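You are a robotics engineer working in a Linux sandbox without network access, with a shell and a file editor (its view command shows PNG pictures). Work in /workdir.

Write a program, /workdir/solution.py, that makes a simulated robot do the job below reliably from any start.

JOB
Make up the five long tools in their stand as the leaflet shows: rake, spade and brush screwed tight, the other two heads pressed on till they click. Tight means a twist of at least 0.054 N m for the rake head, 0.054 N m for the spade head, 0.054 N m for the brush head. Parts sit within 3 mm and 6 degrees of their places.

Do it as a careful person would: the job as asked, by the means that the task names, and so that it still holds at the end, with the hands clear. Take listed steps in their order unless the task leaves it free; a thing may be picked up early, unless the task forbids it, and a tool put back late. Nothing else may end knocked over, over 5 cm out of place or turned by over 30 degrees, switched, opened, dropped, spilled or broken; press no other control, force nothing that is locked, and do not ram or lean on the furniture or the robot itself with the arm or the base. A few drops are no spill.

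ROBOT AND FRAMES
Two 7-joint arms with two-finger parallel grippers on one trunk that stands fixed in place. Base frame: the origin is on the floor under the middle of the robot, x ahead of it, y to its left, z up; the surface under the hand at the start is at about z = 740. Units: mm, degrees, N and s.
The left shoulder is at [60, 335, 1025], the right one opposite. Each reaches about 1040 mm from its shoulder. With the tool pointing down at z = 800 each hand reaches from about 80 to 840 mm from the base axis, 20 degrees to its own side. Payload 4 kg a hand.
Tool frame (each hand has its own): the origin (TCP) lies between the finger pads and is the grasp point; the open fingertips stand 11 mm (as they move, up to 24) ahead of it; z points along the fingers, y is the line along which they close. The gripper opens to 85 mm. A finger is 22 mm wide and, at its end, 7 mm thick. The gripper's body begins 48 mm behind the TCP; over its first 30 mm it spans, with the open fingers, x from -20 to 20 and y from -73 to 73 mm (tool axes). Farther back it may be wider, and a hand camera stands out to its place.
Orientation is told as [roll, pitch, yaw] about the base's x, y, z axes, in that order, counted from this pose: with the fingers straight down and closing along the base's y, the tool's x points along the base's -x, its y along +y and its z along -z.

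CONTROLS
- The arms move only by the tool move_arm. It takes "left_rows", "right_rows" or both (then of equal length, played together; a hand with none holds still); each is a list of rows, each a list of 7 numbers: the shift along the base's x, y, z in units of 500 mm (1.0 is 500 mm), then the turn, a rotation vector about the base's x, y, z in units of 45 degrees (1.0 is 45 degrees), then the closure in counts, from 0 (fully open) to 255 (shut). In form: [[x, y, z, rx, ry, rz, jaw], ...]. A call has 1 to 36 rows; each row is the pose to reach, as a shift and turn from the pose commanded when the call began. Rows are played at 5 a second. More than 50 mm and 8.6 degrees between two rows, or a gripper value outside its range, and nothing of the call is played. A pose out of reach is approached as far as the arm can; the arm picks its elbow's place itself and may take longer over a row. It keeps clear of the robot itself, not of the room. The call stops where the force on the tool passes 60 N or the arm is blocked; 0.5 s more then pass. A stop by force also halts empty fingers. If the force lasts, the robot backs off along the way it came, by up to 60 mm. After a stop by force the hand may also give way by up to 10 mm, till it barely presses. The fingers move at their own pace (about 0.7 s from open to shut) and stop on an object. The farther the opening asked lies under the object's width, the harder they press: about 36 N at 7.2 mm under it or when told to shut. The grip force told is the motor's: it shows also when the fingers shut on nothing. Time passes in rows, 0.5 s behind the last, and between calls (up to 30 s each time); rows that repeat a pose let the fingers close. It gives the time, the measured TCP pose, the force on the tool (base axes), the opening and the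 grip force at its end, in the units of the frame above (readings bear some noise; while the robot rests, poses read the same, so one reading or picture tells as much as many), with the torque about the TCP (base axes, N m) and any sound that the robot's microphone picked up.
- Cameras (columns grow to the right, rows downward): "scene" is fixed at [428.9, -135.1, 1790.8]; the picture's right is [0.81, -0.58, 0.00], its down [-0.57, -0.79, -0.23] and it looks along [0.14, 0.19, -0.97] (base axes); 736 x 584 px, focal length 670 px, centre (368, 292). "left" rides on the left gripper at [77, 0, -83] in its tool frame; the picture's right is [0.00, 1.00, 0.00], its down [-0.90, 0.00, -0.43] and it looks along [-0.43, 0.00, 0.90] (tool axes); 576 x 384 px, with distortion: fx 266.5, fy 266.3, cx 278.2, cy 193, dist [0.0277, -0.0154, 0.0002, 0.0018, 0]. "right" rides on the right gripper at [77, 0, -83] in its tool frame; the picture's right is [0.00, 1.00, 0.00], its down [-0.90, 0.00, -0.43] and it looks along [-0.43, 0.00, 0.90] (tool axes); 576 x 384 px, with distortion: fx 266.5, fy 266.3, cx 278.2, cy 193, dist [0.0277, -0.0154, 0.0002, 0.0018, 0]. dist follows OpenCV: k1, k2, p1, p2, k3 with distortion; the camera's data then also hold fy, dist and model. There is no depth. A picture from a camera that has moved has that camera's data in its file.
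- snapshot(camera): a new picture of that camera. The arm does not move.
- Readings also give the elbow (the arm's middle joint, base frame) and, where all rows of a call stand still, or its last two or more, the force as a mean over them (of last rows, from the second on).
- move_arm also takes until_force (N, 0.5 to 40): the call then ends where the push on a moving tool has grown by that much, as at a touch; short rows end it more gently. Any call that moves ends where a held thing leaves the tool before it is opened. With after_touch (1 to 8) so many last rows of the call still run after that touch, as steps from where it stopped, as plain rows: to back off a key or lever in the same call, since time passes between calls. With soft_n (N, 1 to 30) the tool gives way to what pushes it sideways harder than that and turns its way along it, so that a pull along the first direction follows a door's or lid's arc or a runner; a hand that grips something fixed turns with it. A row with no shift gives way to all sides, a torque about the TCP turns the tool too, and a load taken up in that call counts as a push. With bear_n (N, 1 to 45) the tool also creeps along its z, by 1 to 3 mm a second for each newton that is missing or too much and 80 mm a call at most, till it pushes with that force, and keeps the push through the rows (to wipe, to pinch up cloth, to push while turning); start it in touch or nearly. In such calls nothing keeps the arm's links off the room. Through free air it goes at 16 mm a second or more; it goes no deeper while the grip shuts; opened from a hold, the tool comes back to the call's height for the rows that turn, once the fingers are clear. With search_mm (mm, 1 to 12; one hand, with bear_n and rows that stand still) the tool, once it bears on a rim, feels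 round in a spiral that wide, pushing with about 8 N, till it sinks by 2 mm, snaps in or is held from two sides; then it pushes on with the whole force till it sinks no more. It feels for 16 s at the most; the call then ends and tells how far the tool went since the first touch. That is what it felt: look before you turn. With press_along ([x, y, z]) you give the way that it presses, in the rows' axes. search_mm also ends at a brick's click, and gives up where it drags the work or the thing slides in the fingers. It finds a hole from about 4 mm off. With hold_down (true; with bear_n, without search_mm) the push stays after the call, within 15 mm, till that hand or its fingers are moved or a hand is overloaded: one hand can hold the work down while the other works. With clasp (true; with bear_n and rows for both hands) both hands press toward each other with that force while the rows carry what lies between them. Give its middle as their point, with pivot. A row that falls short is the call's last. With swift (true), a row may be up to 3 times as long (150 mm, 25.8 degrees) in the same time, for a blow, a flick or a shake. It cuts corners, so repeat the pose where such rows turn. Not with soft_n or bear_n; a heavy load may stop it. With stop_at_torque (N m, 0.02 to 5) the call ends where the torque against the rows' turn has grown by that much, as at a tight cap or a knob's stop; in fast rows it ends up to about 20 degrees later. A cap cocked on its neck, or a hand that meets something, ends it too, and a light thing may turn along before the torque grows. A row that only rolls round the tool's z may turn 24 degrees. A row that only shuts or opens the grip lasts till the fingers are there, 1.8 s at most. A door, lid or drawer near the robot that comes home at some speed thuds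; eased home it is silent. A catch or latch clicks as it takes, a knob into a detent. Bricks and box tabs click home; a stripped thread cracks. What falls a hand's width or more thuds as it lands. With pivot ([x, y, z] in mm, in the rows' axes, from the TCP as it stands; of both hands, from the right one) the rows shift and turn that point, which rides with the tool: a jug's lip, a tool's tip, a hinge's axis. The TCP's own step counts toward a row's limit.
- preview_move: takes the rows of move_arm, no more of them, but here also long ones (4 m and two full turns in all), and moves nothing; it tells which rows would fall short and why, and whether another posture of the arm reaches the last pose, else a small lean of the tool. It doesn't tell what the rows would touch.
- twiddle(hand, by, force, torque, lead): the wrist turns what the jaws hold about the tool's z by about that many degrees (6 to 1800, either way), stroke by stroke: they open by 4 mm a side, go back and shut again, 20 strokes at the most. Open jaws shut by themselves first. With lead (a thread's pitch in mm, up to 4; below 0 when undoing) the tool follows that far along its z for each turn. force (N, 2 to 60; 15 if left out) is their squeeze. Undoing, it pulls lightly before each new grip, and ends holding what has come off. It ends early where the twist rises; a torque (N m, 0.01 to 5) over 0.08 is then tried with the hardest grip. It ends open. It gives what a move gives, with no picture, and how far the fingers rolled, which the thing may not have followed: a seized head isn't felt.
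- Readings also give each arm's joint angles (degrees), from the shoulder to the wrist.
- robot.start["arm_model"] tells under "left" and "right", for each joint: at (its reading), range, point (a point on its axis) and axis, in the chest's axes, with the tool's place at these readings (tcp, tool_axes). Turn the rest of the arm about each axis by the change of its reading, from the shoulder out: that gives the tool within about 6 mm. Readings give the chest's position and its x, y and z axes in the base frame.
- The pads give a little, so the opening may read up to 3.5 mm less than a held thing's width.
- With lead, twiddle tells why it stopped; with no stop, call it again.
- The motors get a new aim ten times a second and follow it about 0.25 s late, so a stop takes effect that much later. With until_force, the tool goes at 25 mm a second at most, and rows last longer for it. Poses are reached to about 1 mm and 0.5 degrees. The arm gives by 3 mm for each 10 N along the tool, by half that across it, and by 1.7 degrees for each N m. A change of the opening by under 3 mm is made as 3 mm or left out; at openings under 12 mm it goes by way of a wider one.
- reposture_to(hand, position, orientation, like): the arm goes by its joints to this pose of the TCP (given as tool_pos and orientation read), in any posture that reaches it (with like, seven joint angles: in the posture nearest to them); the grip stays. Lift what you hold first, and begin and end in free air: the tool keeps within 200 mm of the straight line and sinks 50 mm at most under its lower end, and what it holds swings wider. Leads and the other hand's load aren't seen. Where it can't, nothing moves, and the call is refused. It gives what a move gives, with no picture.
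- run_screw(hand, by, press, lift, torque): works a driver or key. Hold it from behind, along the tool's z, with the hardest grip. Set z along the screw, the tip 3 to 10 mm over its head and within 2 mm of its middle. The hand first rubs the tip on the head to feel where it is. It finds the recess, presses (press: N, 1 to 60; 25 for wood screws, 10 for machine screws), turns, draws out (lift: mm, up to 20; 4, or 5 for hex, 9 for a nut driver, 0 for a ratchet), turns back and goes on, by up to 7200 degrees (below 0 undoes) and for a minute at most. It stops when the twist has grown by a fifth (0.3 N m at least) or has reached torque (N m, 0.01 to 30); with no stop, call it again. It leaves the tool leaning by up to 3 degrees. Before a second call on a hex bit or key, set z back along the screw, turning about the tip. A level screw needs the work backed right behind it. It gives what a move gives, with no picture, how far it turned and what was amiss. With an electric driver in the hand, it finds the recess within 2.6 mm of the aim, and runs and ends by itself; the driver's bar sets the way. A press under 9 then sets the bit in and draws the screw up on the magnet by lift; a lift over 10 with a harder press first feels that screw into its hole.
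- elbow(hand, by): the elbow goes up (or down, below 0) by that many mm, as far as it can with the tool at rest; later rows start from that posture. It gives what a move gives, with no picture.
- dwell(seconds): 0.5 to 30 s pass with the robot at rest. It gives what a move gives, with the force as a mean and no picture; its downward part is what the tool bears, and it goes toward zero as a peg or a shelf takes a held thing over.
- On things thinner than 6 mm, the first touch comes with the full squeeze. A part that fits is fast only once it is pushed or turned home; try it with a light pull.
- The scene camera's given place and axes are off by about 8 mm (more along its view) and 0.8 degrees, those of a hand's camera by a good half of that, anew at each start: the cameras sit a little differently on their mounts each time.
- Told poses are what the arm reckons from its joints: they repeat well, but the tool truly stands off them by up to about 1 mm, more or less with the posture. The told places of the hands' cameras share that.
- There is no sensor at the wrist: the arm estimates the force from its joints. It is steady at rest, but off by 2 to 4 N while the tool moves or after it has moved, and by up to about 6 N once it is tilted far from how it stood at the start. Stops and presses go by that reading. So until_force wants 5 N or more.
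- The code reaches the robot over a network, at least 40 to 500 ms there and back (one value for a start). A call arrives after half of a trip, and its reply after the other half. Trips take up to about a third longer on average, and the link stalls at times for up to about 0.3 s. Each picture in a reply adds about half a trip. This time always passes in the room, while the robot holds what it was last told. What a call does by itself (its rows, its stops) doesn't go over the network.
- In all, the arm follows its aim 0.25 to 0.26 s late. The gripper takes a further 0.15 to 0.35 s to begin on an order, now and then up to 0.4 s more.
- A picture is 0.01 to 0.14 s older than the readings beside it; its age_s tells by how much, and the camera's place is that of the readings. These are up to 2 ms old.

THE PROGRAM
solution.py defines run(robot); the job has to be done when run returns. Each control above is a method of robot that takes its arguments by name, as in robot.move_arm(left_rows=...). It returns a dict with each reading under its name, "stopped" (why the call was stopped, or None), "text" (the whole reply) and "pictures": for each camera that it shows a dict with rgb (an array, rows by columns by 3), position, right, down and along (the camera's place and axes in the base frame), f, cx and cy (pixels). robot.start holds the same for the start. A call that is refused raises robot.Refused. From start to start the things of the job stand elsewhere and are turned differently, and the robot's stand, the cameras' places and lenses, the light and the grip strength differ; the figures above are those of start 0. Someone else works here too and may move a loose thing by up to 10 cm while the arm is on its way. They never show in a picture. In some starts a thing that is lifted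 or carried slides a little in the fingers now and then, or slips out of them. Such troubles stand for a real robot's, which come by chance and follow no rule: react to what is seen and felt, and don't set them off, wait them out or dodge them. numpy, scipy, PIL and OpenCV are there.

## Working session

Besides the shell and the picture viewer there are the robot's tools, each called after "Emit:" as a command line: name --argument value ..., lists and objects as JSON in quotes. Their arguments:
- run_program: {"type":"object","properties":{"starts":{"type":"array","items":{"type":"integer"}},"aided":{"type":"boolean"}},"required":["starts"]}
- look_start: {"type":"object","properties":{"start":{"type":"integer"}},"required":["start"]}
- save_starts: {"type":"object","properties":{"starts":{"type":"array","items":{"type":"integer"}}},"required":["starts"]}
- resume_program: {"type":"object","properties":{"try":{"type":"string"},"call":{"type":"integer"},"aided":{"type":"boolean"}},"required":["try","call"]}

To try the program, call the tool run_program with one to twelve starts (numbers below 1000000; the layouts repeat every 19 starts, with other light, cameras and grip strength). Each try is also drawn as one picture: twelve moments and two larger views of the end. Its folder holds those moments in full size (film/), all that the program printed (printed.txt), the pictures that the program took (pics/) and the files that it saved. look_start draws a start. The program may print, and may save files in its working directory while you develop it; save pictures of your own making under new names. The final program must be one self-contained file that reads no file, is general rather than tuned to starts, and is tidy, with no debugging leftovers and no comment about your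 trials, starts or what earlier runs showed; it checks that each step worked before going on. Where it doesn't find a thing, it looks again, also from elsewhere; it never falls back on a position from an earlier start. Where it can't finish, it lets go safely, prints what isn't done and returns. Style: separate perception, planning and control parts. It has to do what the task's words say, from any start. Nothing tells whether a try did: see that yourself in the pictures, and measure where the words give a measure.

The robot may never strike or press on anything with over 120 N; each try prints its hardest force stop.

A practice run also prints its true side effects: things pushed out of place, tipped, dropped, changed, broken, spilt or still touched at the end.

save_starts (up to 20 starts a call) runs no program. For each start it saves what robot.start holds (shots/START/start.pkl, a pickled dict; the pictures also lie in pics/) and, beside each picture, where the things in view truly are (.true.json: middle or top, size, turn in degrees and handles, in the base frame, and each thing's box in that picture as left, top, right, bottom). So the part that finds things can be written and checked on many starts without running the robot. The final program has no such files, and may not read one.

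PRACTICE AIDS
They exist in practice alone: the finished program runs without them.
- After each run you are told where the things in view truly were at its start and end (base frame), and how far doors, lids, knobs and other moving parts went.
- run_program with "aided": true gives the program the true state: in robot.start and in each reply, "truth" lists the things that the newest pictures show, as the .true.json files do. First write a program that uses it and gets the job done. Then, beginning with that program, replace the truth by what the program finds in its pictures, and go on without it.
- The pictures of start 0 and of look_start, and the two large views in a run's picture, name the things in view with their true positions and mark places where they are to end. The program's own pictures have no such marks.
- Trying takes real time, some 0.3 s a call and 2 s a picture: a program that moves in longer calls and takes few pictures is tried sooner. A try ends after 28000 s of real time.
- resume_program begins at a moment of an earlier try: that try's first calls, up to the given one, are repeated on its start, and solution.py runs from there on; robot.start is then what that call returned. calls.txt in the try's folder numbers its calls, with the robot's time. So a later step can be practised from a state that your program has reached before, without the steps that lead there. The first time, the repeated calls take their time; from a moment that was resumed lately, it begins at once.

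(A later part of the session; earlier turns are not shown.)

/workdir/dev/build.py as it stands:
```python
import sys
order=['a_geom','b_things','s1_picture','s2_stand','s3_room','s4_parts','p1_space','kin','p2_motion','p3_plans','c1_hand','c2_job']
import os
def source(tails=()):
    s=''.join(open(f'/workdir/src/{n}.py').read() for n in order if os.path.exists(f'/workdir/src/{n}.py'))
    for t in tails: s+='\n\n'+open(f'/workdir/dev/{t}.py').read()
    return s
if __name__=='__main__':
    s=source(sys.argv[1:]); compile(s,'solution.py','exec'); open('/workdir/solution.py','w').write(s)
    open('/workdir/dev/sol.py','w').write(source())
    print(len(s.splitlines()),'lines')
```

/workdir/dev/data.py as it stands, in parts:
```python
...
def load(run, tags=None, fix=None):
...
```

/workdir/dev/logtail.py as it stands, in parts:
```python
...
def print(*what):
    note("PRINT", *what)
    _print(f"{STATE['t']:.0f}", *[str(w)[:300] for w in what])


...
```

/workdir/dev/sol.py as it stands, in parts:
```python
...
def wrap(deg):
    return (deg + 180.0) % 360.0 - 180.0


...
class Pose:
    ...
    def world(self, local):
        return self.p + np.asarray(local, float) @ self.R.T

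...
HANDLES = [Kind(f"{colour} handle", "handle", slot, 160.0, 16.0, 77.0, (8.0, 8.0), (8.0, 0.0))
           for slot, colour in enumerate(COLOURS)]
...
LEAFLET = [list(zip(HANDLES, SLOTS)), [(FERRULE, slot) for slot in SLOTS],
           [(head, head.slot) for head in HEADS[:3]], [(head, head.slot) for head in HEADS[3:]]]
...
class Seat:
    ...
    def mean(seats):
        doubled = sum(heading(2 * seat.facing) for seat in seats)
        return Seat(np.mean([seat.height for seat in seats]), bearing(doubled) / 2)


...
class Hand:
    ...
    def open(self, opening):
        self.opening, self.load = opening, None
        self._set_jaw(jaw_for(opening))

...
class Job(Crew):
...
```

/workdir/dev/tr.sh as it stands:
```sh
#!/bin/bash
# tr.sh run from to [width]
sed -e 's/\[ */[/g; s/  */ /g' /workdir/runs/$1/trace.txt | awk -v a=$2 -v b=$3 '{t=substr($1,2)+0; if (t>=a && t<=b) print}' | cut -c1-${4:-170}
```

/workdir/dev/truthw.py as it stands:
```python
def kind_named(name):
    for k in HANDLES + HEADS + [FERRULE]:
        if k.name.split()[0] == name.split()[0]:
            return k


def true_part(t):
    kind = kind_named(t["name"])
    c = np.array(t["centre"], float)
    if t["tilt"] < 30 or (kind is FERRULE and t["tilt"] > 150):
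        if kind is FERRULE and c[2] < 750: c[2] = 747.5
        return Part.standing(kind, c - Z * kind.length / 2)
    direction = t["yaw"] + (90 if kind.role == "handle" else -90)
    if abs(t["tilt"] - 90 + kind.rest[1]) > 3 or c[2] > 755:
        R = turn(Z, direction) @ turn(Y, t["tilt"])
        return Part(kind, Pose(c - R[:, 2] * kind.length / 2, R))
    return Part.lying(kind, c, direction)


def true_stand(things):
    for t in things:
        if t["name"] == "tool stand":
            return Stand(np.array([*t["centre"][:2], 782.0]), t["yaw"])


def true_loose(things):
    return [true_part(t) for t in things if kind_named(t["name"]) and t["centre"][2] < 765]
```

View /workdir/runs/045_start216/film.png

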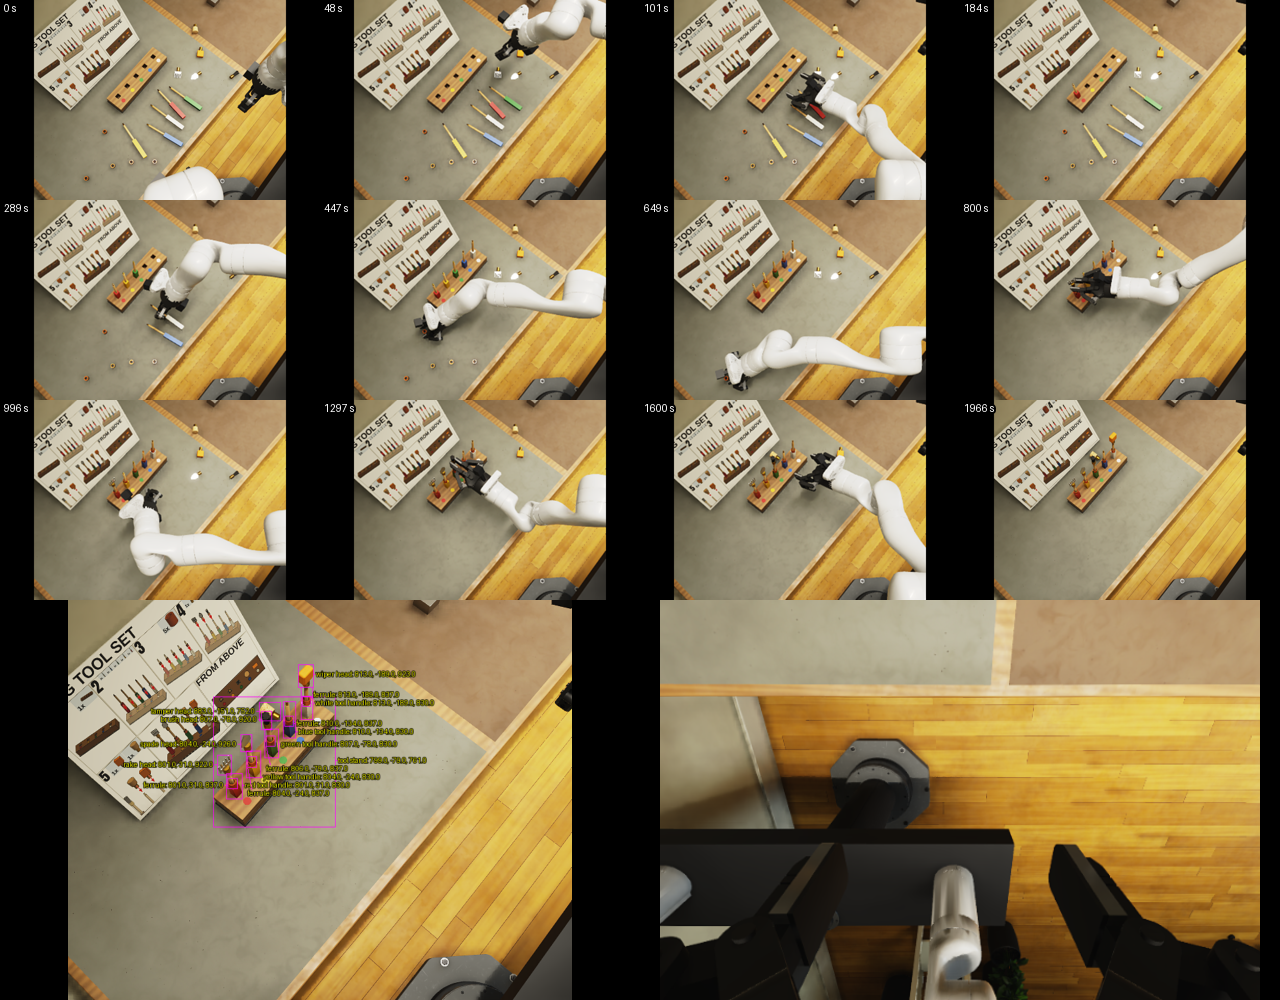

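```bash
cd /workdir/dev; grep "make_up" ../runs/044_start217/trace.txt | head -7 | cut -c1-80; python mkres.py "044_start217:white handle"; cat > up.py <<'EOF'
_survey1 = Job.survey
def _survey2(self):
    _survey1(self); step = (HANDLES[4], 4); self.begun.add(step); self.done.add(step); self.world.fitted.add(("handle", 4))
    LEAFLET[1][:] = LEAFLET[1][4:]; del LEAFLET[2:]
Job.survey = _survey2
EOF
python build.py logtail res up
```

```text
[161s c78 p13] make_up red handle 0 cpu 13
[211s c110 p17] make_up yellow handle 1 cpu 14
[270s c145 p21] make_up green handle 2 cpu 15
[316s c176 p25] make_up blue handle 3 cpu 16
[401s c229 p35] make_up blue handle 3 cpu 20
[458s c264 p39] make_up white handle 4 cpu 21
[506s c295 p43] make_up ferrule 0 cpu 21
044_start217 white handle call 263 refused before 0 263 457.5 s dwell 457.5
2505 lines
```

Emit:
resume_program --try "044_start217" --call 263 --aided true

```text
start 217: the program ran to its end; ended at 3093 s after 1372 calls; force stops 0; side effects: none; picture: runs/046_start217/film.png
truly, at the start (base frame, mm): tool stand middle [653.0, 169.0, 761.0], turned -90.0 degrees; red tool handle middle [490.0, 93.0, 748.0], turned -89.0 degrees; ferrule middle [578.0, 491.0, 747.0], turned -76.0 degrees; yellow tool handle middle [480.0, 233.0, 748.0], turned -89.0 degrees; ferrule middle [440.0, 464.0, 747.0], turned 87.0 degrees; green tool handle middle [488.0, 57.0, 748.0], turned -88.0 degrees; ferrule middle [551.0, 340.0, 747.0], turned 175.0 degrees; blue tool handle middle [497.0, 183.0, 748.0], turned -90.0 degrees; ferrule middle [733.0, 406.0, 747.0], turned 2.0 degrees; white tool handle middle [505.0, 135.0, 748.0], turned -96.0 degrees; ferrule middle [660.0, 462.0, 747.0], turned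 167.0 degrees; rake head middle [544.0, -1.0, 745.0], turned -149.0 degrees; spade head middle [726.0, -29.0, 745.0], turned -19.0 degrees; brush head middle [436.0, -27.0, 747.0], turned -178.0 degrees; tamper head middle [548.0, -163.0, 751.0], turned -23.0 degrees; wiper head middle [485.0, -91.0, 748.0], turned 177.0 degrees
truly, at the end (base frame, mm): tool stand middle [653.0, 169.0, 761.0], turned -90.0 degrees; red tool handle middle [661.0, 278.0, 830.0], turned -90.0 degrees; ferrule middle [547.0, 209.0, 762.0], turned -33.0 degrees; yellow tool handle middle [660.0, 224.0, 830.0], turned -90.0 degrees; ferrule middle [545.0, 209.0, 777.0], turned 34.0 degrees; green tool handle middle [660.0, 168.0, 830.0], turned -90.0 degrees; blue tool handle middle [660.0, 114.0, 830.0], turned 90.0 degrees; ferrule middle [508.0, 146.0, 748.0], turned -110.0 degrees; white tool handle middle [660.0, 59.0, 845.0], turned -90.0 degrees; ferrule middle [547.0, 209.0, 747.0], turned -102.0 degrees; rake head middle [544.0, -1.0, 745.0], turned -149.0 degrees; spade head middle [726.0, -29.0, 745.0], turned -19.0 degrees; brush head middle [436.0, -27.0, 747.0], turned -178.0 degrees; tamper head middle [548.0, -163.0, 751.0], turned -23.0 degrees; wiper head middle [485.0, -91.0, 748.0], turned 177.0 degrees
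505 Setback: the ferrule is not home.
640 Setback: the left hand did not get where it should.
811 Setback: the fingers did not get the white handle as they should.
1013 Setback: the white handle is not home.
1442 Setback: the work is not getting on.
1984 Setback: the work is not getting on.
2043 Setback: the white handle is not home.
2119 Setback: the white handle is not home.
2541 Setback: the work is not getting on.
3087 Setback: the work is not getting on.
3087 Giving up.
3093 Not done: the white handle at the white dot, the ferrule at the white dot.
3093 end, cpu 1489, 211 pictures
```

```bash
cd /workdir/dev; ./tr.sh 046_start217 495 1200 130 | grep -v "refit_stand\|sink\|refit_held" | head -70
```

```text
[501s c28 p4] refit_seated q 0.03 h 4.9 f 0.0 true err [-0. -0.1 80.1] tilt 0 
[505s c31 p5] refit_seated q 0.03 h -1.2 f 0.0 true err [-0.6 -0. 79.9] tilt 0 
[505s c31 p5] PRINT Setback: the ferrule is not home.
[505s c31 p5] take_stock cpu 1
[551s c59 p12] refit_seated q 0.09 h -2.9 f 0.0 true err [154.7 -76.5 81.4] tilt 90 
[556s c62 p13] refit_seated q 0.09 h -0.8 f 0.0 true err [154.9 -76.3 81.1] tilt 90 
[561s c65 p14] refit_seated q 0.03 h 3.5 f 0.0 true err [-0.4 -0.5 79.8] tilt 0 
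[566s c68 p15] refit_seated q 0.05 h -4.0 f 0.0 true err [-0.2 -0.4 79.1] tilt 0 
[566s c68 p15] find_parts 2/2 whi:0.56 fer:0.75
[566s c68 p15] make_up white handle 4 cpu 58
[566s c68 p15] pick white handle [504. 135. 749.] left [0.0, -12.0, 6.0, 0.0, 0.0, 0.0, 0.0] 
[614s c76 p16] refit_loose q 0.62 moved [0. 0.1 -1.1] err [-0.8 0.4 0. ] tilt 90
[623s c83 p16] fit white handle 4 
[640s c95 p18] PRINT Setback: the left hand did not get where it should.
[640s c95 p18] take_stock cpu 58
[642s c97 p18] put_down 
[702s c131 p25] refit_seated q 0.10 h -2.9 f 0.0 true err [121.6 -158.6 81.4] tilt 90 
[707s c134 p26] refit_seated q 0.09 h -1.0 f 0.0 true err [121.8 -158.4 81. ] tilt 90 
[711s c137 p27] refit_seated q 0.03 h 3.4 f 0.0 true err [-0.5 -0.5 79.8] tilt 0 
[716s c140 p28] refit_seated q 0.05 h -5.4 f 0.0 true err [-0.4 -0.4 79.5] tilt 0 
[716s c140 p28] find_parts 2/2 whi:0.50(WRONG) fer:0.75
[758s c147 p30] find_parts 2/2 whi:0.58 fer:0.75
[758s c147 p30] make_up white handle 4 cpu 200
[758s c147 p30] pick white handle [539. 217. 747.] right [0.0, -12.0, 6.0, 0.0, 0.0, 0.0, 0.0] 
[798s c153 p31] refit_loose q 0.67 moved [-1.6 0.2 1.2] err [-0.4 -0.1 0. ] tilt 90
[811s c163 p31] PRINT Setback: the fingers did not get the white handle as they should.
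[811s c163 p31] take_stock cpu 200
[862s c193 p38] refit_seated q 0.08 h -0.6 f 0.0 true err [141.8 -235.3 81.8] tilt 90 
[866s c196 p39] refit_seated q 0.09 h -0.4 f 0.0 true err [141.6 -235. 81.4] tilt 90 
[870s c199 p40] refit_seated q 0.03 h 4.6 f 0.0 true err [-0.1 -0.2 80.2] tilt 0 
[875s c202 p41] refit_seated q 0.04 h -3.2 f 0.0 true err [-0.4 0. 79.9] tilt 0 
[875s c202 p41] find_parts 2/2 whi:0.47(WRONG) fer:0.76
[917s c209 p43] find_parts 2/2 whi:0.58 fer:0.74
[917s c209 p43] make_up white handle 4 cpu 330
[917s c209 p43] pick white handle [518. 294. 750.] left [0.0, -19.0, 6.0, 0.0, 0.0, 0.0, 0.0] 
[970s c218 p44] refit_loose q 0.63 moved [-0. -0.1 -1.5] err [-0.4 -0.1 0. ] tilt 90
[980s c226 p44] fit white handle 4 
[1009s c245 p47] refit_seated q 0.37 h 8.6 f 0.0 true err [-0. -0.4 -15.4] tilt 0 
[1013s c248 p48] refit_seated q 0.36 h 9.4 f 0.0 true err [-0.2 -0.1 -15.5] tilt 0 
[1013s c248 p48] PRINT Setback: the white handle is not home.
[1013s c248 p48] take_stock cpu 330
[1059s c276 p55] refit_seated q 0.38 h 9.1 f 0.0 true err [-0.3 -0.6 -15.6] tilt 0 
[1064s c279 p56] refit_seated q 0.37 h 10.1 f 0.0 true err [-0.1 -0.3 -16.3] tilt 0 
[1068s c282 p57] refit_seated q 0.14 h 2.6 f 0.0 true err [-0.2 -0.6 80. ] tilt 0 
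[1073s c285 p58] refit_seated q 0.13 h 0.7 f 0.0 true err [-0.2 -0.5 79.7] tilt 0 
[1073s c285 p58] find_parts 1/2 fer:0.76
[1144s c309 p64] find_parts 2/2 whi:0.33(WRONG) fer:0.75
[1144s c309 p64] make_up white handle 4 cpu 480
[1144s c309 p64] pick ferrule [660. 462. 748.] left [0.0, -12.0, 7.0, 0.0, 0.0, 0.0, 0.0] 
[1181s c314 p65] refit_loose q 0.71 moved [0.2 -0. 0. ] err [0.4 -0.1 0.5] tilt 0
[1191s c322 p65] put_down 
```

```bash
cd /workdir/dev; rm up.py; python build.py; timeout 500 python mock.py 1 3 8 2>&1 | tail -8; python build.py logtail
```

```text
2311 lines
3 15 sim 1245 cpu 14 yel:r-5 fer:r46 rak:r scr:r40 spa:r scr:r50 bru:l scr:l55 tam:l DOWN tam:l wip:l OK
8 15 sim 1293 cpu 17 DOWN yel:r-19 blu:r-5 fer:l46 rak:r SWING3 scr:r35 spa:r scr:r45 bru:l scr:l55 tam:l wip:l OK
2476 lines
```

Emit:
run_program --starts '[300,301,302,303,304,305,306,307,308,309,310,311]' --aided true

```text
start 300: the program ran to its end; ended at 1619 s after 848 calls; force stops 0; side effects: none; picture: runs/047_start300/film.png
truly, at the start (base frame, mm): tool stand middle [721.0, 13.0, 761.0], turned -103.0 degrees; red tool handle middle [546.0, -40.0, 748.0], turned -96.0 degrees; ferrule middle [610.0, 239.0, 747.0], turned -44.0 degrees; yellow tool handle middle [540.0, 101.0, 748.0], turned -102.0 degrees; ferrule middle [644.0, 273.0, 747.0], turned 1.0 degrees; green tool handle middle [602.0, -170.0, 748.0], turned -95.0 degrees; ferrule middle [488.0, 193.0, 747.0], turned 171.0 degrees; blue tool handle middle [528.0, 34.0, 748.0], turned -88.0 degrees; ferrule middle [663.0, 225.0, 747.0], turned -54.0 degrees; white tool handle middle [545.0, 0.0, 748.0], turned -90.0 degrees; ferrule middle [735.0, 259.0, 747.0], turned 143.0 degrees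; rake head middle [790.0, -322.0, 745.0], turned 4.0 degrees; spade head middle [472.0, -171.0, 745.0], turned 148.0 degrees; brush head middle [715.0, -313.0, 747.0], turned -163.0 degrees; tamper head middle [544.0, -251.0, 751.0], turned -105.0 degrees; wiper head middle [627.0, -332.0, 748.0], turned 114.0 degrees
truly, at the end (base frame, mm): tool stand middle [721.0, 13.0, 761.0], turned -104.0 degrees; red tool handle middle [754.0, 118.0, 830.0], turned -103.0 degrees; ferrule middle [729.0, 12.0, 837.0], turned -73.0 degrees; yellow tool handle middle [741.0, 65.0, 830.0], turned -106.0 degrees; ferrule middle [716.0, -42.0, 837.0], turned -44.0 degrees; green tool handle middle [729.0, 11.0, 830.0], turned -105.0 degrees; ferrule middle [703.0, -96.0, 837.0], turned 158.0 degrees; blue tool handle middle [715.0, -42.0, 830.0], turned -104.0 degrees; ferrule middle [755.0, 119.0, 837.0], turned -67.0 degrees; white tool handle middle [703.0, -96.0, 830.0], turned -103.0 degrees; ferrule middle [742.0, 65.0, 837.0], turned 100.0 degrees; rake head middle [754.0, 118.0, 922.0], turned 75.0 degrees; spade head middle [741.0, 65.0, 926.0], turned 74.0 degrees; brush head middle [729.0, 11.0, 920.0], turned 153.0 degrees; tamper head middle [715.0, -42.0, 921.0], turned 158.0 degrees; wiper head middle [704.0, -96.0, 923.0], turned 76.0 degrees
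1619 All five tools are made up.
1619 end, cpu 28, 88 pictures

start 301: the program ran to its end; ended at 1751 s after 912 calls; force stops 0; side effects: none; picture: runs/047_start301/film.png
truly, at the start (base frame, mm): tool stand middle [649.0, 42.0, 761.0], turned -88.0 degrees; red tool handle middle [508.0, -38.0, 748.0], turned -92.0 degrees; ferrule middle [546.0, 189.0, 747.0], turned 92.0 degrees; yellow tool handle middle [502.0, 96.0, 748.0], turned -91.0 degrees; ferrule middle [565.0, 325.0, 747.0], turned -63.0 degrees; green tool handle middle [490.0, -107.0, 748.0], turned -103.0 degrees; ferrule middle [683.0, 271.0, 747.0], turned -114.0 degrees; blue tool handle middle [469.0, 44.0, 748.0], turned -80.0 degrees; ferrule middle [608.0, 309.0, 747.0], turned 55.0 degrees; white tool handle middle [495.0, 0.0, 748.0], turned -90.0 degrees; ferrule middle [545.0, 275.0, 747.0], turned -180.0 degrees; rake head middle [582.0, -317.0, 745.0], turned -157.0 degrees; spade head middle [715.0, -270.0, 745.0], turned 171.0 degrees; brush head middle [633.0, -230.0, 747.0], turned 95.0 degrees; tamper head middle [540.0, -208.0, 751.0], turned 175.0 degrees; wiper head middle [450.0, -206.0, 748.0], turned 131.0 degrees
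truly, at the end (base frame, mm): tool stand middle [649.0, 43.0, 761.0], turned -89.0 degrees; red tool handle middle [654.0, 152.0, 830.0], turned -89.0 degrees; ferrule middle [654.0, 153.0, 837.0], turned 65.0 degrees; yellow tool handle middle [655.0, 98.0, 830.0], turned -91.0 degrees; ferrule middle [660.0, -67.0, 837.0], turned -106.0 degrees; green tool handle middle [657.0, 43.0, 830.0], turned -91.0 degrees; ferrule middle [655.0, 98.0, 837.0], turned -143.0 degrees; blue tool handle middle [658.0, -12.0, 830.0], turned -89.0 degrees; ferrule middle [658.0, -12.0, 837.0], turned 27.0 degrees; white tool handle middle [660.0, -67.0, 830.0], turned -179.0 degrees; ferrule middle [657.0, 43.0, 837.0], turned 135.0 degrees; rake head middle [654.0, 152.0, 922.0], turned 92.0 degrees; spade head middle [655.0, 98.0, 926.0], turned 90.0 degrees; brush head middle [657.0, 43.0, 920.0], turned 166.0 degrees; tamper head middle [658.0, -12.0, 921.0], turned 171.0 degrees; wiper head middle [660.0, -67.0, 923.0], turned 91.0 degrees
352 Setback: the right arm was stopped on its way.
1751 All five tools are made up.
1751 end, cpu 86, 98 pictures

start 302: the program ran to its end; ended at 1643 s after 865 calls; force stops 0; side effects: none; picture: runs/047_start302/film.png
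truly, at the start (base frame, mm): tool stand middle [682.0, -61.0, 761.0], turned -99.0 degrees; red tool handle middle [482.0, -94.0, 748.0], turned -93.0 degrees; ferrule middle [591.0, 62.0, 747.0], turned 80.0 degrees; yellow tool handle middle [471.0, 86.0, 748.0], turned -80.0 degrees; ferrule middle [569.0, 159.0, 747.0], turned 169.0 degrees; green tool handle middle [496.0, -141.0, 748.0], turned -96.0 degrees; ferrule middle [747.0, 199.0, 747.0], turned -12.0 degrees; blue tool handle middle [487.0, -8.0, 748.0], turned -96.0 degrees; ferrule middle [581.0, 102.0, 747.0], turned 151.0 degrees; white tool handle middle [474.0, -50.0, 748.0], turned -90.0 degrees; ferrule middle [637.0, 122.0, 747.0], turned 54.0 degrees; rake head middle [421.0, -286.0, 745.0], turned 116.0 degrees; spade head middle [772.0, -266.0, 745.0], turned -56.0 degrees; brush head middle [586.0, -290.0, 747.0], turned 110.0 degrees; tamper head middle [520.0, -275.0, 751.0], turned 4.0 degrees; wiper head middle [609.0, -400.0, 748.0], turned 126.0 degrees
truly, at the end (base frame, mm): tool stand middle [682.0, -61.0, 761.0], turned -99.0 degrees; red tool handle middle [707.0, 47.0, 830.0], turned -102.0 degrees; ferrule middle [698.0, -7.0, 837.0], turned 53.0 degrees; yellow tool handle middle [698.0, -8.0, 830.0], turned -102.0 degrees; ferrule middle [680.0, -116.0, 837.0], turned 145.0 degrees; green tool handle middle [690.0, -62.0, 830.0], turned -101.0 degrees; ferrule middle [671.0, -171.0, 837.0], turned -51.0 degrees; blue tool handle middle [680.0, -116.0, 830.0], turned -99.0 degrees; ferrule middle [690.0, -61.0, 837.0], turned 138.0 degrees; white tool handle middle [671.0, -170.0, 830.0], turned -99.0 degrees; ferrule middle [707.0, 47.0, 837.0], turned 26.0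 degrees; rake head middle [707.0, 47.0, 922.0], turned 79.0 degrees; spade head middle [698.0, -8.0, 926.0], turned 77.0 degrees; brush head middle [690.0, -62.0, 920.0], turned 157.0 degrees; tamper head middle [680.0, -116.0, 921.0], turned -177.0 degrees; wiper head middle [671.0, -171.0, 923.0], turned 80.0 degrees
1643 All five tools are made up.
1643 end, cpu 27, 87 pictures

start 303: the program ran to its end; ended at 1697 s after 896 calls; force stops 0; side effects: none; picture: runs/047_start303/film.png
truly, at the start (base frame, mm): tool stand middle [658.0, 76.0, 761.0], turned -90.0 degrees; red tool handle middle [502.0, -1.0, 748.0], turned -86.0 degrees; ferrule middle [716.0, 281.0, 747.0], turned 136.0 degrees; yellow tool handle middle [510.0, 228.0, 748.0], turned -76.0 degrees; ferrule middle [619.0, 407.0, 747.0], turned -14.0 degrees; green tool handle middle [496.0, -95.0, 748.0], turned -102.0 degrees; ferrule middle [494.0, 170.0, 747.0], turned 6.0 degrees; blue tool handle middle [476.0, 129.0, 748.0], turned -85.0 degrees; ferrule middle [507.0, 352.0, 747.0], turned -106.0 degrees; white tool handle middle [518.0, 75.0, 748.0], turned -86.0 degrees; ferrule middle [544.0, 323.0, 747.0], turned 112.0 degrees; rake head middle [620.0, -121.0, 745.0], turned -147.0 degrees; spade head middle [514.0, -158.0, 745.0], turned 77.0 degrees; brush head middle [571.0, -278.0, 747.0], turned 152.0 degrees; tamper head middle [748.0, -255.0, 751.0], turned -4.0 degrees; wiper head middle [691.0, -149.0, 748.0], turned -124.0 degrees
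truly, at the end (base frame, mm): tool stand middle [658.0, 76.0, 761.0], turned -90.0 degrees; red tool handle middle [666.0, 186.0, 830.0], turned -91.0 degrees; ferrule middle [666.0, 187.0, 837.0], turned -180.0 degrees; yellow tool handle middle [666.0, 131.0, 830.0], turned -91.0 degrees; ferrule middle [666.0, -34.0, 837.0], turned -59.0 degrees; green tool handle middle [666.0, 76.0, 830.0], turned -90.0 degrees; ferrule middle [666.0, 132.0, 837.0], turned -40.0 degrees; blue tool handle middle [666.0, 21.0, 830.0], turned -90.0 degrees; ferrule middle [666.0, 21.0, 837.0], turned -166.0 degrees; white tool handle middle [665.0, -34.0, 830.0], turned -90.0 degrees; ferrule middle [666.0, 77.0, 837.0], turned 53.0 degrees; rake head middle [666.0, 186.0, 922.0], turned 91.0 degrees; spade head middle [666.0, 131.0, 926.0], turned 89.0 degrees; brush head middle [666.0, 76.0, 920.0], turned 166.0 degrees; tamper head middle [667.0, 21.0, 921.0], turned 180.0 degrees; wiper head middle [665.0, -34.0, 923.0], turned 90.0 degrees
1502 Setback: the right hand did not get where it should.
1697 All five tools are made up.
1697 end, cpu 33, 103 pictures

start 304: the program ran to its end; ended at 1989 s after 882 calls; force stops 0; side effects: none; picture: runs/047_start304/film.png
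truly, at the start (base frame, mm): tool stand middle [697.0, -33.0, 761.0], turned -96.0 degrees; red tool handle middle [540.0, -37.0, 748.0], turned -94.0 degrees; ferrule middle [721.0, 176.0, 747.0], turned -27.0 degrees; yellow tool handle middle [529.0, 101.0, 748.0], turned -86.0 degrees; ferrule middle [782.0, 318.0, 747.0], turned -53.0 degrees; green tool handle middle [520.0, -84.0, 748.0], turned -92.0 degrees; ferrule middle [431.0, 9.0, 747.0], turned -123.0 degrees; blue tool handle middle [533.0, 58.0, 748.0], turned -85.0 degrees; ferrule middle [622.0, 143.0, 747.0], turned -64.0 degrees; white tool handle middle [545.0, 0.0, 748.0], turned -90.0 degrees; ferrule middle [553.0, 227.0, 747.0], turned 42.0 degrees; rake head middle [797.0, -1.0, 745.0], turned 146.0 degrees; spade head middle [652.0, -228.0, 745.0], turned 94.0 degrees; brush head middle [572.0, -188.0, 747.0], turned 147.0 degrees; tamper head middle [689.0, -328.0, 751.0], turned 179.0 degrees; wiper head middle [544.0, -318.0, 748.0], turned 98.0 degrees
truly, at the end (base frame, mm): tool stand middle [697.0, -33.0, 761.0], turned -96.0 degrees; red tool handle middle [716.0, 75.0, 830.0], turned -97.0 degrees; ferrule middle [716.0, 76.0, 837.0], turned -33.0 degrees; yellow tool handle middle [710.0, 21.0, 830.0], turned -97.0 degrees; ferrule middle [694.0, -143.0, 837.0], turned -87.0 degrees; green tool handle middle [705.0, -34.0, 830.0], turned -98.0 degrees; ferrule middle [705.0, -33.0, 837.0], turned -130.0 degrees; blue tool handle middle [699.0, -89.0, 830.0], turned -96.0 degrees; ferrule middle [710.0, 21.0, 837.0], turned -70.0 degrees; white tool handle middle [693.0, -143.0, 830.0], turned -96.0 degrees; ferrule middle [699.0, -88.0, 837.0], turned 20.0 degrees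; rake head middle [716.0, 75.0, 922.0], turned 85.0 degrees; spade head middle [710.0, 21.0, 926.0], turned 84.0 degrees; brush head middle [705.0, -34.0, 920.0], turned 164.0 degrees; tamper head middle [699.0, -89.0, 921.0], turned 174.0 degrees; wiper head middle [695.0, -144.0, 923.0], turned 84.0 degrees
1988 All five tools are made up.
1988 end, cpu 27, 88 pictures

start 305: the program ran to its end; ended at 1691 s after 864 calls; force stops 0; side effects: none; picture: runs/047_start305/film.png
truly, at the start (base frame, mm): tool stand middle [724.0, 23.0, 761.0], turned -93.0 degrees; red tool handle middle [489.0, -15.0, 748.0], turned -91.0 degrees; ferrule middle [538.0, 200.0, 747.0], turned 92.0 degrees; yellow tool handle middle [486.0, 142.0, 748.0], turned -94.0 degrees; ferrule middle [564.0, 257.0, 747.0], turned -106.0 degrees; green tool handle middle [495.0, -50.0, 748.0], turned -90.0 degrees; ferrule middle [690.0, 238.0, 747.0], turned -83.0 degrees; blue tool handle middle [468.0, 96.0, 748.0], turned -96.0 degrees; ferrule middle [638.0, 104.0, 747.0], turned 179.0 degrees; white tool handle middle [510.0, 43.0, 748.0], turned -84.0 degrees; ferrule middle [640.0, -71.0, 747.0], turned -22.0 degrees; rake head middle [487.0, -102.0, 745.0], turned -141.0 degrees; spade head middle [617.0, -10.0, 745.0], turned -105.0 degrees; brush head middle [587.0, -92.0, 747.0], turned 125.0 degrees; tamper head middle [731.0, -260.0, 751.0], turned -74.0 degrees; wiper head middle [476.0, -284.0, 748.0], turned 119.0 degrees
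truly, at the end (base frame, mm): tool stand middle [724.0, 23.0, 761.0], turned -93.0 degrees; red tool handle middle [739.0, 132.0, 830.0], turned -96.0 degrees; ferrule middle [729.0, -32.0, 837.0], turned 58.0 degrees; yellow tool handle middle [736.0, 77.0, 830.0], turned -96.0 degrees; ferrule middle [725.0, -87.0, 837.0], turned -139.0 degrees; green tool handle middle [732.0, 22.0, 830.0], turned -96.0 degrees; ferrule middle [735.0, 78.0, 837.0], turned -119.0 degrees; blue tool handle middle [729.0, -32.0, 830.0], turned -93.0 degrees; ferrule middle [739.0, 133.0, 837.0], turned 174.0 degrees; white tool handle middle [725.0, -87.0, 830.0], turned -93.0 degrees; ferrule middle [732.0, 23.0, 837.0], turned -28.0 degrees; rake head middle [739.0, 132.0, 922.0], turned 83.0 degrees; spade head middle [736.0, 77.0, 926.0], turned 82.0 degrees; brush head middle [732.0, 22.0, 920.0], turned -173.0 degrees; tamper head middle [730.0, -33.0, 921.0], turned 176.0 degrees; wiper head middle [725.0, -87.0, 923.0], turned 86.0 degrees
1691 All five tools are made up.
1691 end, cpu 28, 87 pictures

start 306: the program ran to its end; ended at 1846 s after 905 calls; force stops 0; side effects: none; picture: runs/047_start306/film.png
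truly, at the start (base frame, mm): tool stand middle [714.0, 27.0, 761.0], turned -103.0 degrees; red tool handle middle [522.0, -60.0, 748.0], turned -88.0 degrees; ferrule middle [441.0, 23.0, 747.0], turned -166.0 degrees; yellow tool handle middle [538.0, 102.0, 748.0], turned -95.0 degrees; ferrule middle [532.0, 279.0, 747.0], turned -116.0 degrees; green tool handle middle [545.0, -100.0, 748.0], turned -90.0 degrees; ferrule middle [700.0, 294.0, 747.0], turned -55.0 degrees; blue tool handle middle [546.0, 45.0, 748.0], turned -80.0 degrees; ferrule middle [454.0, 221.0, 747.0], turned 166.0 degrees; white tool handle middle [545.0, -14.0, 748.0], turned -90.0 degrees; ferrule middle [617.0, 282.0, 747.0], turned -66.0 degrees; rake head middle [608.0, -155.0, 745.0], turned 174.0 degrees; spade head middle [512.0, -315.0, 745.0], turned 27.0 degrees; brush head middle [706.0, -412.0, 747.0], turned 68.0 degrees; tamper head middle [761.0, -256.0, 751.0], turned 84.0 degrees; wiper head middle [647.0, -303.0, 748.0], turned -77.0 degrees
truly, at the end (base frame, mm): tool stand middle [714.0, 27.0, 761.0], turned -103.0 degrees; red tool handle middle [747.0, 132.0, 830.0], turned -103.0 degrees; ferrule middle [722.0, 25.0, 837.0], turned 178.0 degrees; yellow tool handle middle [735.0, 78.0, 830.0], turned -106.0 degrees; ferrule middle [709.0, -29.0, 837.0], turned -129.0 degrees; green tool handle middle [722.0, 25.0, 830.0], turned -106.0 degrees; ferrule middle [747.0, 132.0, 837.0], turned -68.0 degrees; blue tool handle middle [709.0, -29.0, 830.0], turned -103.0 degrees; ferrule middle [696.0, -82.0, 837.0], turned 153.0 degrees; white tool handle middle [696.0, -82.0, 830.0], turned -103.0 degrees; ferrule middle [735.0, 79.0, 837.0], turned -112.0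 degrees; rake head middle [747.0, 132.0, 922.0], turned 72.0 degrees; spade head middle [735.0, 78.0, 926.0], turned 72.0 degrees; brush head middle [722.0, 25.0, 920.0], turned 178.0 degrees; tamper head middle [709.0, -29.0, 921.0], turned 156.0 degrees; wiper head middle [696.0, -82.0, 923.0], turned 76.0 degrees
1547 Setback: the tamper has tipped in the fingers.
1845 All five tools are made up.
1845 end, cpu 33, 101 pictures

start 307: the program ran to its end; ended at 1807 s after 922 calls; force stops 0; side effects: none; picture: runs/047_start307/film.png
truly, at the start (base frame, mm): tool stand middle [659.0, 61.0, 761.0], turned -101.0 degrees; red tool handle middle [493.0, 50.0, 748.0], turned -80.0 degrees; ferrule middle [559.0, 241.0, 747.0], turned 118.0 degrees; yellow tool handle middle [487.0, 191.0, 748.0], turned -96.0 degrees; ferrule middle [619.0, 311.0, 747.0], turned 87.0 degrees; green tool handle middle [492.0, -16.0, 748.0], turned -91.0 degrees; ferrule middle [526.0, 419.0, 747.0], turned -45.0 degrees; blue tool handle middle [481.0, 148.0, 748.0], turned -92.0 degrees; ferrule middle [455.0, 365.0, 747.0], turned 161.0 degrees; white tool handle middle [466.0, 101.0, 748.0], turned -93.0 degrees; ferrule middle [560.0, 286.0, 747.0], turned -10.0 degrees; rake head middle [545.0, -148.0, 745.0], turned 50.0 degrees; spade head middle [701.0, -166.0, 745.0], turned -72.0 degrees; brush head middle [702.0, -254.0, 747.0], turned -170.0 degrees; tamper head middle [473.0, -87.0, 751.0], turned 103.0 degrees; wiper head middle [628.0, -201.0, 748.0], turned 31.0 degrees
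truly, at the end (base frame, mm): tool stand middle [667.0, 7.0, 761.0], turned -101.0 degrees; red tool handle middle [696.0, 113.0, 830.0], turned -103.0 degrees; ferrule middle [696.0, 114.0, 837.0], turned 90.0 degrees; yellow tool handle middle [686.0, 59.0, 830.0], turned -101.0 degrees; ferrule middle [675.0, 6.0, 837.0], turned 47.0 degrees; green tool handle middle [675.0, 5.0, 830.0], turned -101.0 degrees; ferrule middle [653.0, -103.0, 837.0], turned -146.0 degrees; blue tool handle middle [664.0, -49.0, 830.0], turned -101.0 degrees; ferrule middle [663.0, -48.0, 837.0], turned 119.0 degrees; white tool handle middle [653.0, -103.0, 830.0], turned -101.0 degrees; ferrule middle [686.0, 60.0, 837.0], turned -36.0 degrees; rake head middle [696.0, 113.0, 922.0], turned 80.0 degrees; spade head middle [686.0, 59.0, 926.0], turned 78.0 degrees; brush head middle [675.0, 5.0, 920.0], turned 154.0 degrees; tamper head middle [664.0, -49.0, 921.0], turned 178.0 degrees; wiper head middle [653.0, -103.0, 923.0], turned 78.0 degrees
76 Setback: the right camera did not get a good view of the stand.
650 Setback: the right arm was stopped on its way.
1807 All five tools are made up.
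1807 end, cpu 35, 107 pictures

start 308: the program ran to its end; ended at 1689 s after 872 calls; force stops 0; side effects: none; picture: runs/047_start308/film.png
truly, at the start (base frame, mm): tool stand middle [712.0, 35.0, 761.0], turned -90.0 degrees; red tool handle middle [560.0, -53.0, 748.0], turned -89.0 degrees; ferrule middle [534.0, -100.0, 747.0], turned -25.0 degrees; yellow tool handle middle [574.0, 102.0, 748.0], turned -76.0 degrees; ferrule middle [445.0, 275.0, 747.0], turned 68.0 degrees; green tool handle middle [610.0, -145.0, 748.0], turned -93.0 degrees; ferrule middle [735.0, 268.0, 747.0], turned 99.0 degrees; blue tool handle middle [558.0, 48.0, 748.0], turned -91.0 degrees; ferrule middle [658.0, 244.0, 747.0], turned -159.0 degrees; white tool handle middle [531.0, -1.0, 748.0], turned -91.0 degrees; ferrule middle [521.0, 227.0, 747.0], turned -40.0 degrees; rake head middle [747.0, -271.0, 745.0], turned 7.0 degrees; spade head middle [539.0, -259.0, 745.0], turned 90.0 degrees; brush head middle [547.0, -199.0, 747.0], turned -145.0 degrees; tamper head middle [794.0, -103.0, 751.0], turned 1.0 degrees; wiper head middle [793.0, -182.0, 748.0], turned -155.0 degrees
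truly, at the end (base frame, mm): tool stand middle [712.0, 35.0, 761.0], turned -90.0 degrees; red tool handle middle [720.0, 145.0, 830.0], turned -90.0 degrees; ferrule middle [720.0, 36.0, 837.0], turned 46.0 degrees; yellow tool handle middle [720.0, 90.0, 830.0], turned -92.0 degrees; ferrule middle [719.0, -74.0, 837.0], turned -23.0 degrees; green tool handle middle [720.0, 35.0, 830.0], turned -93.0 degrees; ferrule middle [720.0, 91.0, 837.0], turned 81.0 degrees; blue tool handle middle [719.0, -20.0, 830.0], turned -90.0 degrees; ferrule middle [720.0, 146.0, 837.0], turned 142.0 degrees; white tool handle middle [719.0, -75.0, 830.0], turned -90.0 degrees; ferrule middle [719.0, -20.0, 837.0], turned -56.0 degrees; rake head middle [720.0, 145.0, 922.0], turned 90.0 degrees; spade head middle [720.0, 90.0, 926.0], turned 87.0 degrees; brush head middle [720.0, 35.0, 920.0], turned 168.0 degrees; tamper head middle [719.0, -20.0, 921.0], turned 169.0 degrees; wiper head middle [720.0, -75.0, 923.0], turned 90.0 degrees
1688 All five tools are made up.
1688 end, cpu 30, 89 pictures

start 309: the program ran to its end; ended at 2024 s after 890 calls; force stops 0; side effects: none; picture: runs/047_start309/film.png
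truly, at the start (base frame, mm): tool stand middle [734.0, 34.0, 761.0], turned -91.0 degrees; red tool handle middle [595.0, 0.0, 748.0], turned -90.0 degrees; ferrule middle [839.0, 244.0, 747.0], turned 154.0 degrees; yellow tool handle middle [587.0, 140.0, 748.0], turned -86.0 degrees; ferrule middle [740.0, 334.0, 747.0], turned 168.0 degrees; green tool handle middle [575.0, -52.0, 748.0], turned -95.0 degrees; ferrule middle [675.0, 270.0, 747.0], turned -120.0 degrees; blue tool handle middle [594.0, 100.0, 748.0], turned -89.0 degrees; ferrule middle [605.0, 215.0, 747.0], turned -68.0 degrees; white tool handle middle [595.0, 50.0, 748.0], turned -90.0 degrees; ferrule middle [664.0, 363.0, 747.0], turned 95.0 degrees; rake head middle [868.0, -48.0, 745.0], turned -17.0 degrees; spade head middle [738.0, -184.0, 745.0], turned 78.0 degrees; brush head middle [693.0, -275.0, 747.0], turned 149.0 degrees; tamper head middle [485.0, -113.0, 752.0], turned 13.0 degrees; wiper head middle [472.0, 29.0, 748.0], turned 65.0 degrees
truly, at the end (base frame, mm): tool stand middle [734.0, 34.0, 761.0], turned -91.0 degrees; red tool handle middle [745.0, 144.0, 830.0], turned -93.0 degrees; ferrule middle [745.0, 144.0, 837.0], turned -175.0 degrees; yellow tool handle middle [744.0, 88.0, 830.0], turned -93.0 degrees; ferrule middle [740.0, -22.0, 837.0], turned 121.0 degrees; green tool handle middle [742.0, 34.0, 830.0], turned -94.0 degrees; ferrule middle [742.0, 34.0, 837.0], turned -152.0 degrees; blue tool handle middle [740.0, -21.0, 830.0], turned -91.0 degrees; ferrule middle [744.0, 89.0, 837.0], turned -85.0 degrees; white tool handle middle [739.0, -76.0, 830.0], turned -91.0 degrees; ferrule middle [739.0, -77.0, 837.0], turned 48.0 degrees;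 spade head middle [744.0, 88.0, 926.0], turned 88.0 degrees; brush head middle [742.0, 34.0, 920.0], turned -172.0 degrees; tamper head middle [740.0, -21.0, 921.0], turned 173.0 degrees; wiper head middle [740.0, -76.0, 923.0], turned 89.0 degrees
2024 All five tools are made up.
2024 end, cpu 28, 89 pictures

start 310: the program ran to its end; ended at 1753 s after 907 calls; force stops 0; side effects: none; picture: runs/047_start310/film.png
truly, at the start (base frame, mm): tool stand middle [713.0, 157.0, 761.0], turned -91.0 degrees; red tool handle middle [533.0, 99.0, 748.0], turned -84.0 degrees; ferrule middle [618.0, 335.0, 747.0], turned -2.0 degrees; yellow tool handle middle [529.0, 274.0, 748.0], turned -93.0 degrees; ferrule middle [637.0, 293.0, 747.0], turned -106.0 degrees; green tool handle middle [545.0, 50.0, 748.0], turned -90.0 degrees; ferrule middle [578.0, 438.0, 747.0], turned -45.0 degrees; blue tool handle middle [566.0, 198.0, 748.0], turned -100.0 degrees; ferrule middle [529.0, 382.0, 747.0], turned -160.0 degrees; white tool handle middle [545.0, 150.0, 748.0], turned -90.0 degrees; ferrule middle [770.0, 343.0, 747.0], turned -155.0 degrees; rake head middle [700.0, -220.0, 745.0], turned 179.0 degrees; spade head middle [648.0, -37.0, 745.0], turned 93.0 degrees; brush head middle [533.0, 4.0, 747.0], turned 172.0 degrees; tamper head middle [537.0, -59.0, 752.0], turned -105.0 degrees; wiper head middle [721.0, -62.0, 748.0], turned 101.0 degrees
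truly, at the end (base frame, mm): tool stand middle [713.0, 157.0, 761.0], turned -91.0 degrees; red tool handle middle [724.0, 268.0, 830.0], turned -90.0 degrees; ferrule middle [721.0, 158.0, 837.0], turned -36.0 degrees; yellow tool handle middle [722.0, 212.0, 830.0], turned -92.0 degrees; ferrule middle [722.0, 213.0, 837.0], turned -124.0 degrees; green tool handle middle [721.0, 157.0, 830.0], turned -94.0 degrees; ferrule middle [719.0, 47.0, 837.0], turned -106.0 degrees; blue tool handle middle [720.0, 102.0, 830.0], turned -91.0 degrees; ferrule middle [720.0, 102.0, 837.0], turned 140.0 degrees; white tool handle middle [719.0, 47.0, 830.0], turned -91.0 degrees; ferrule middle [724.0, 268.0, 837.0], turned -127.0 degrees; rake head middle [724.0, 268.0, 922.0], turned 90.0 degrees; spade head middle [722.0, 212.0, 926.0], turned 87.0 degrees; brush head middle [721.0, 157.0, 920.0], turned -175.0 degrees; tamper head middle [721.0, 103.0, 921.0], turned 175.0 degrees; wiper head middle [719.0, 47.0, 923.0], turned 89.0 degrees
1753 All five tools are made up.
1753 end, cpu 29, 88 pictures

start 311: the program ran to its end; ended at 1720 s after 904 calls; force stops 0; side effects: none; picture: runs/047_start311/film.png
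truly, at the start (base frame, mm): tool stand middle [800.0, -79.0, 761.0], turned -87.0 degrees; red tool handle middle [634.0, -92.0, 748.0], turned -97.0 degrees; ferrule middle [530.0, 122.0, 747.0], turned -116.0 degrees; yellow tool handle middle [644.0, 114.0, 748.0], turned -104.0 degrees; ferrule middle [750.0, 165.0, 747.0], turned -106.0 degrees; green tool handle middle [606.0, -149.0, 748.0], turned -86.0 degrees; ferrule middle [636.0, 236.0, 747.0], turned -68.0 degrees; blue tool handle middle [570.0, 20.0, 748.0], turned -80.0 degrees; ferrule middle [594.0, 181.0, 747.0], turned 63.0 degrees; white tool handle middle [611.0, -40.0, 748.0], turned -86.0 degrees; ferrule middle [678.0, 332.0, 747.0], turned 36.0 degrees; rake head middle [699.0, -216.0, 745.0], turned -145.0 degrees; spade head middle [635.0, -254.0, 745.0], turned 165.0 degrees; brush head middle [517.0, -363.0, 747.0], turned 166.0 degrees; tamper head middle [778.0, -426.0, 751.0], turned -52.0 degrees; wiper head middle [688.0, -352.0, 748.0], turned -147.0 degrees
truly, at the end (base frame, mm): tool stand middle [800.0, -79.0, 761.0], turned -87.0 degrees; red tool handle middle [802.0, 31.0, 830.0], turned -89.0 degrees; ferrule middle [808.0, -78.0, 837.0], turned -113.0 degrees; yellow tool handle middle [805.0, -24.0, 830.0], turned -89.0 degrees; ferrule middle [802.0, 32.0, 837.0], turned -165.0 degrees; green tool handle middle [808.0, -78.0, 830.0], turned -88.0 degrees; ferrule middle [811.0, -134.0, 837.0], turned -140.0 degrees; blue tool handle middle [811.0, -133.0, 830.0], turned -87.0 degrees; ferrule middle [805.0, -23.0, 837.0], turned 51.0 degrees; white tool handle middle [814.0, -188.0, 830.0], turned -87.0 degrees; ferrule middle [814.0, -188.0, 837.0], turned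 -20.0 degrees; rake head middle [802.0, 31.0, 922.0], turned 95.0 degrees; spade head middle [805.0, -24.0, 926.0], turned 89.0 degrees; brush head middle [808.0, -78.0, 920.0], turned -170.0 degrees; tamper head middle [812.0, -134.0, 921.0], turned -176.0 degrees; wiper head middle [814.0, -188.0, 923.0], turned 93.0 degrees
1166 Setback: the brush has tipped in the fingers.
1720 All five tools are made up.
1720 end, cpu 33, 100 pictures
```

```bash
cd /workdir/dev; ./tr.sh 047_start306 1525 1549 150 | tail -6; ./tr.sh 047_start311 1150 1167 150 | tail -5; ./tr.sh 047_start303 1480 1503 170 | tail -5; grep -h "make_up spade" -B1 ../runs/047_start309/trace.txt | head -1 | cut -c1-150; cat > t89.py <<'EOF'
from data import *
R={'rake':[],'spade':[]}
for run in sorted(glob.glob('/workdir/runs/04[1347]*')):
    L=pickle.load(open(run+'/log.pkl','rb'))
    for k,col in (('rake','red'),('spade','yellow')):
        seq=[]
        for e in L:
            ts={t['name'].split()[0]:t for t in e['truth']}
            if k in ts and 'tool' in ts and col in ts and ts[k]['centre'][2]>915 and e['tag'] in ('come_to','inspect'):
                seq.append((wrap(2*(ts[k]['yaw']-ts['tool']['yaw']))/2,wrap(4*(ts[col]['yaw']-ts['tool']['yaw']))/4,ts[k]['centre'][2]))
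        if seq: R[k].append((*seq[0][:2],*seq[-1][:2]))
for k,v in R.items():
    v=np.array(v); v=v[np.abs(v[:,2])<20]
    print(k,len(v),'placed',v[:,0].mean().round(1),v[:,0].std().round(1),'handle',v[:,1].mean().round(1),'| end',v[:,2].mean().round(1),v[:,2].std().round(1),'handle',v[:,3].mean().round(1),'rel',(v[:,2]-v[:,3]).mean().round(1),(v[:,2]-v[:,3]).std().round(1))
    print(np.sort(v[:,2]).astype(int))
EOF
python t89.py
```

```text
[1538s c736 p75] refit_loose q 0.60 moved [-0.3 0.9 0. ] err [-0.5 0.3 -0.4] tilt 83
[1546s c741 p75] fit tamper 3 
[1547s c743 p76] refit_held q 0.54 moved [5.4 -0.3 -3.5] 50.0deg w 13.6 err [-0.7 -1. 2. ] tilt 135
[1547s c743 p76] PRINT Setback: the tamper has tipped in the fingers.
[1547s c743 p76] take_stock cpu 27
[1547s c743 p76] put_down 
[1165s c620 p67] fit brush 2 
[1166s c622 p68] refit_held q 0.63 moved [3. 1.3 -3.6] 40.0deg w 13.7 err [-1.7 -1. 1.7] tilt 139
[1166s c622 p68] PRINT Setback: the brush has tipped in the fingers.
[1166s c622 p68] take_stock cpu 25
[1166s c622 p68] put_down 
[1501s c779 p82] refit_stand err [0.6 0.5] z 781.6 yaw 0.2
[1502s c780 p82] heard thud
[1502s c780 p82] STOPPED move_arm stopped in row 3 (right hand): the held thing left the tool; the commanded pose is now the measured one
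[1502s c780 p82] PRINT Setback: the right hand did not get where it should.
[1502s c780 p82] take_stock cpu 27
[1151s c542 p61]      refit_seated q 0.52 h 0.3 f -1.9 true err [-0.5 -0.7  0. ] tilt 0 yaw -3
rake 42 placed 0.2 2.8 handle -0.2 | end -0.7 2.9 handle -1.0 rel 0.3 2.4
[-7 -7 -5 -4 -4 -3 -3 -3 -3 -3 -2 -2 -2 -2 -1 -1 -1 -1 -1 -1 -1 -1 -1  0
  0  0  0  0  0  0  1  1  1  1  1  1  1  2  2  3  4 10]
spade 41 placed 0.1 2.2 handle -0.2 | end -1.6 1.8 handle -1.8 rel 0.2 1.7
[-5 -5 -5 -4 -4 -4 -4 -3 -3 -3 -3 -2 -2 -2 -2 -2 -2 -2 -2 -2 -1 -1 -1 -1
 -1 -1 -1 -1 -1 -1 -1 -1 -1  0  0  1  1  1  1  2  3]
```

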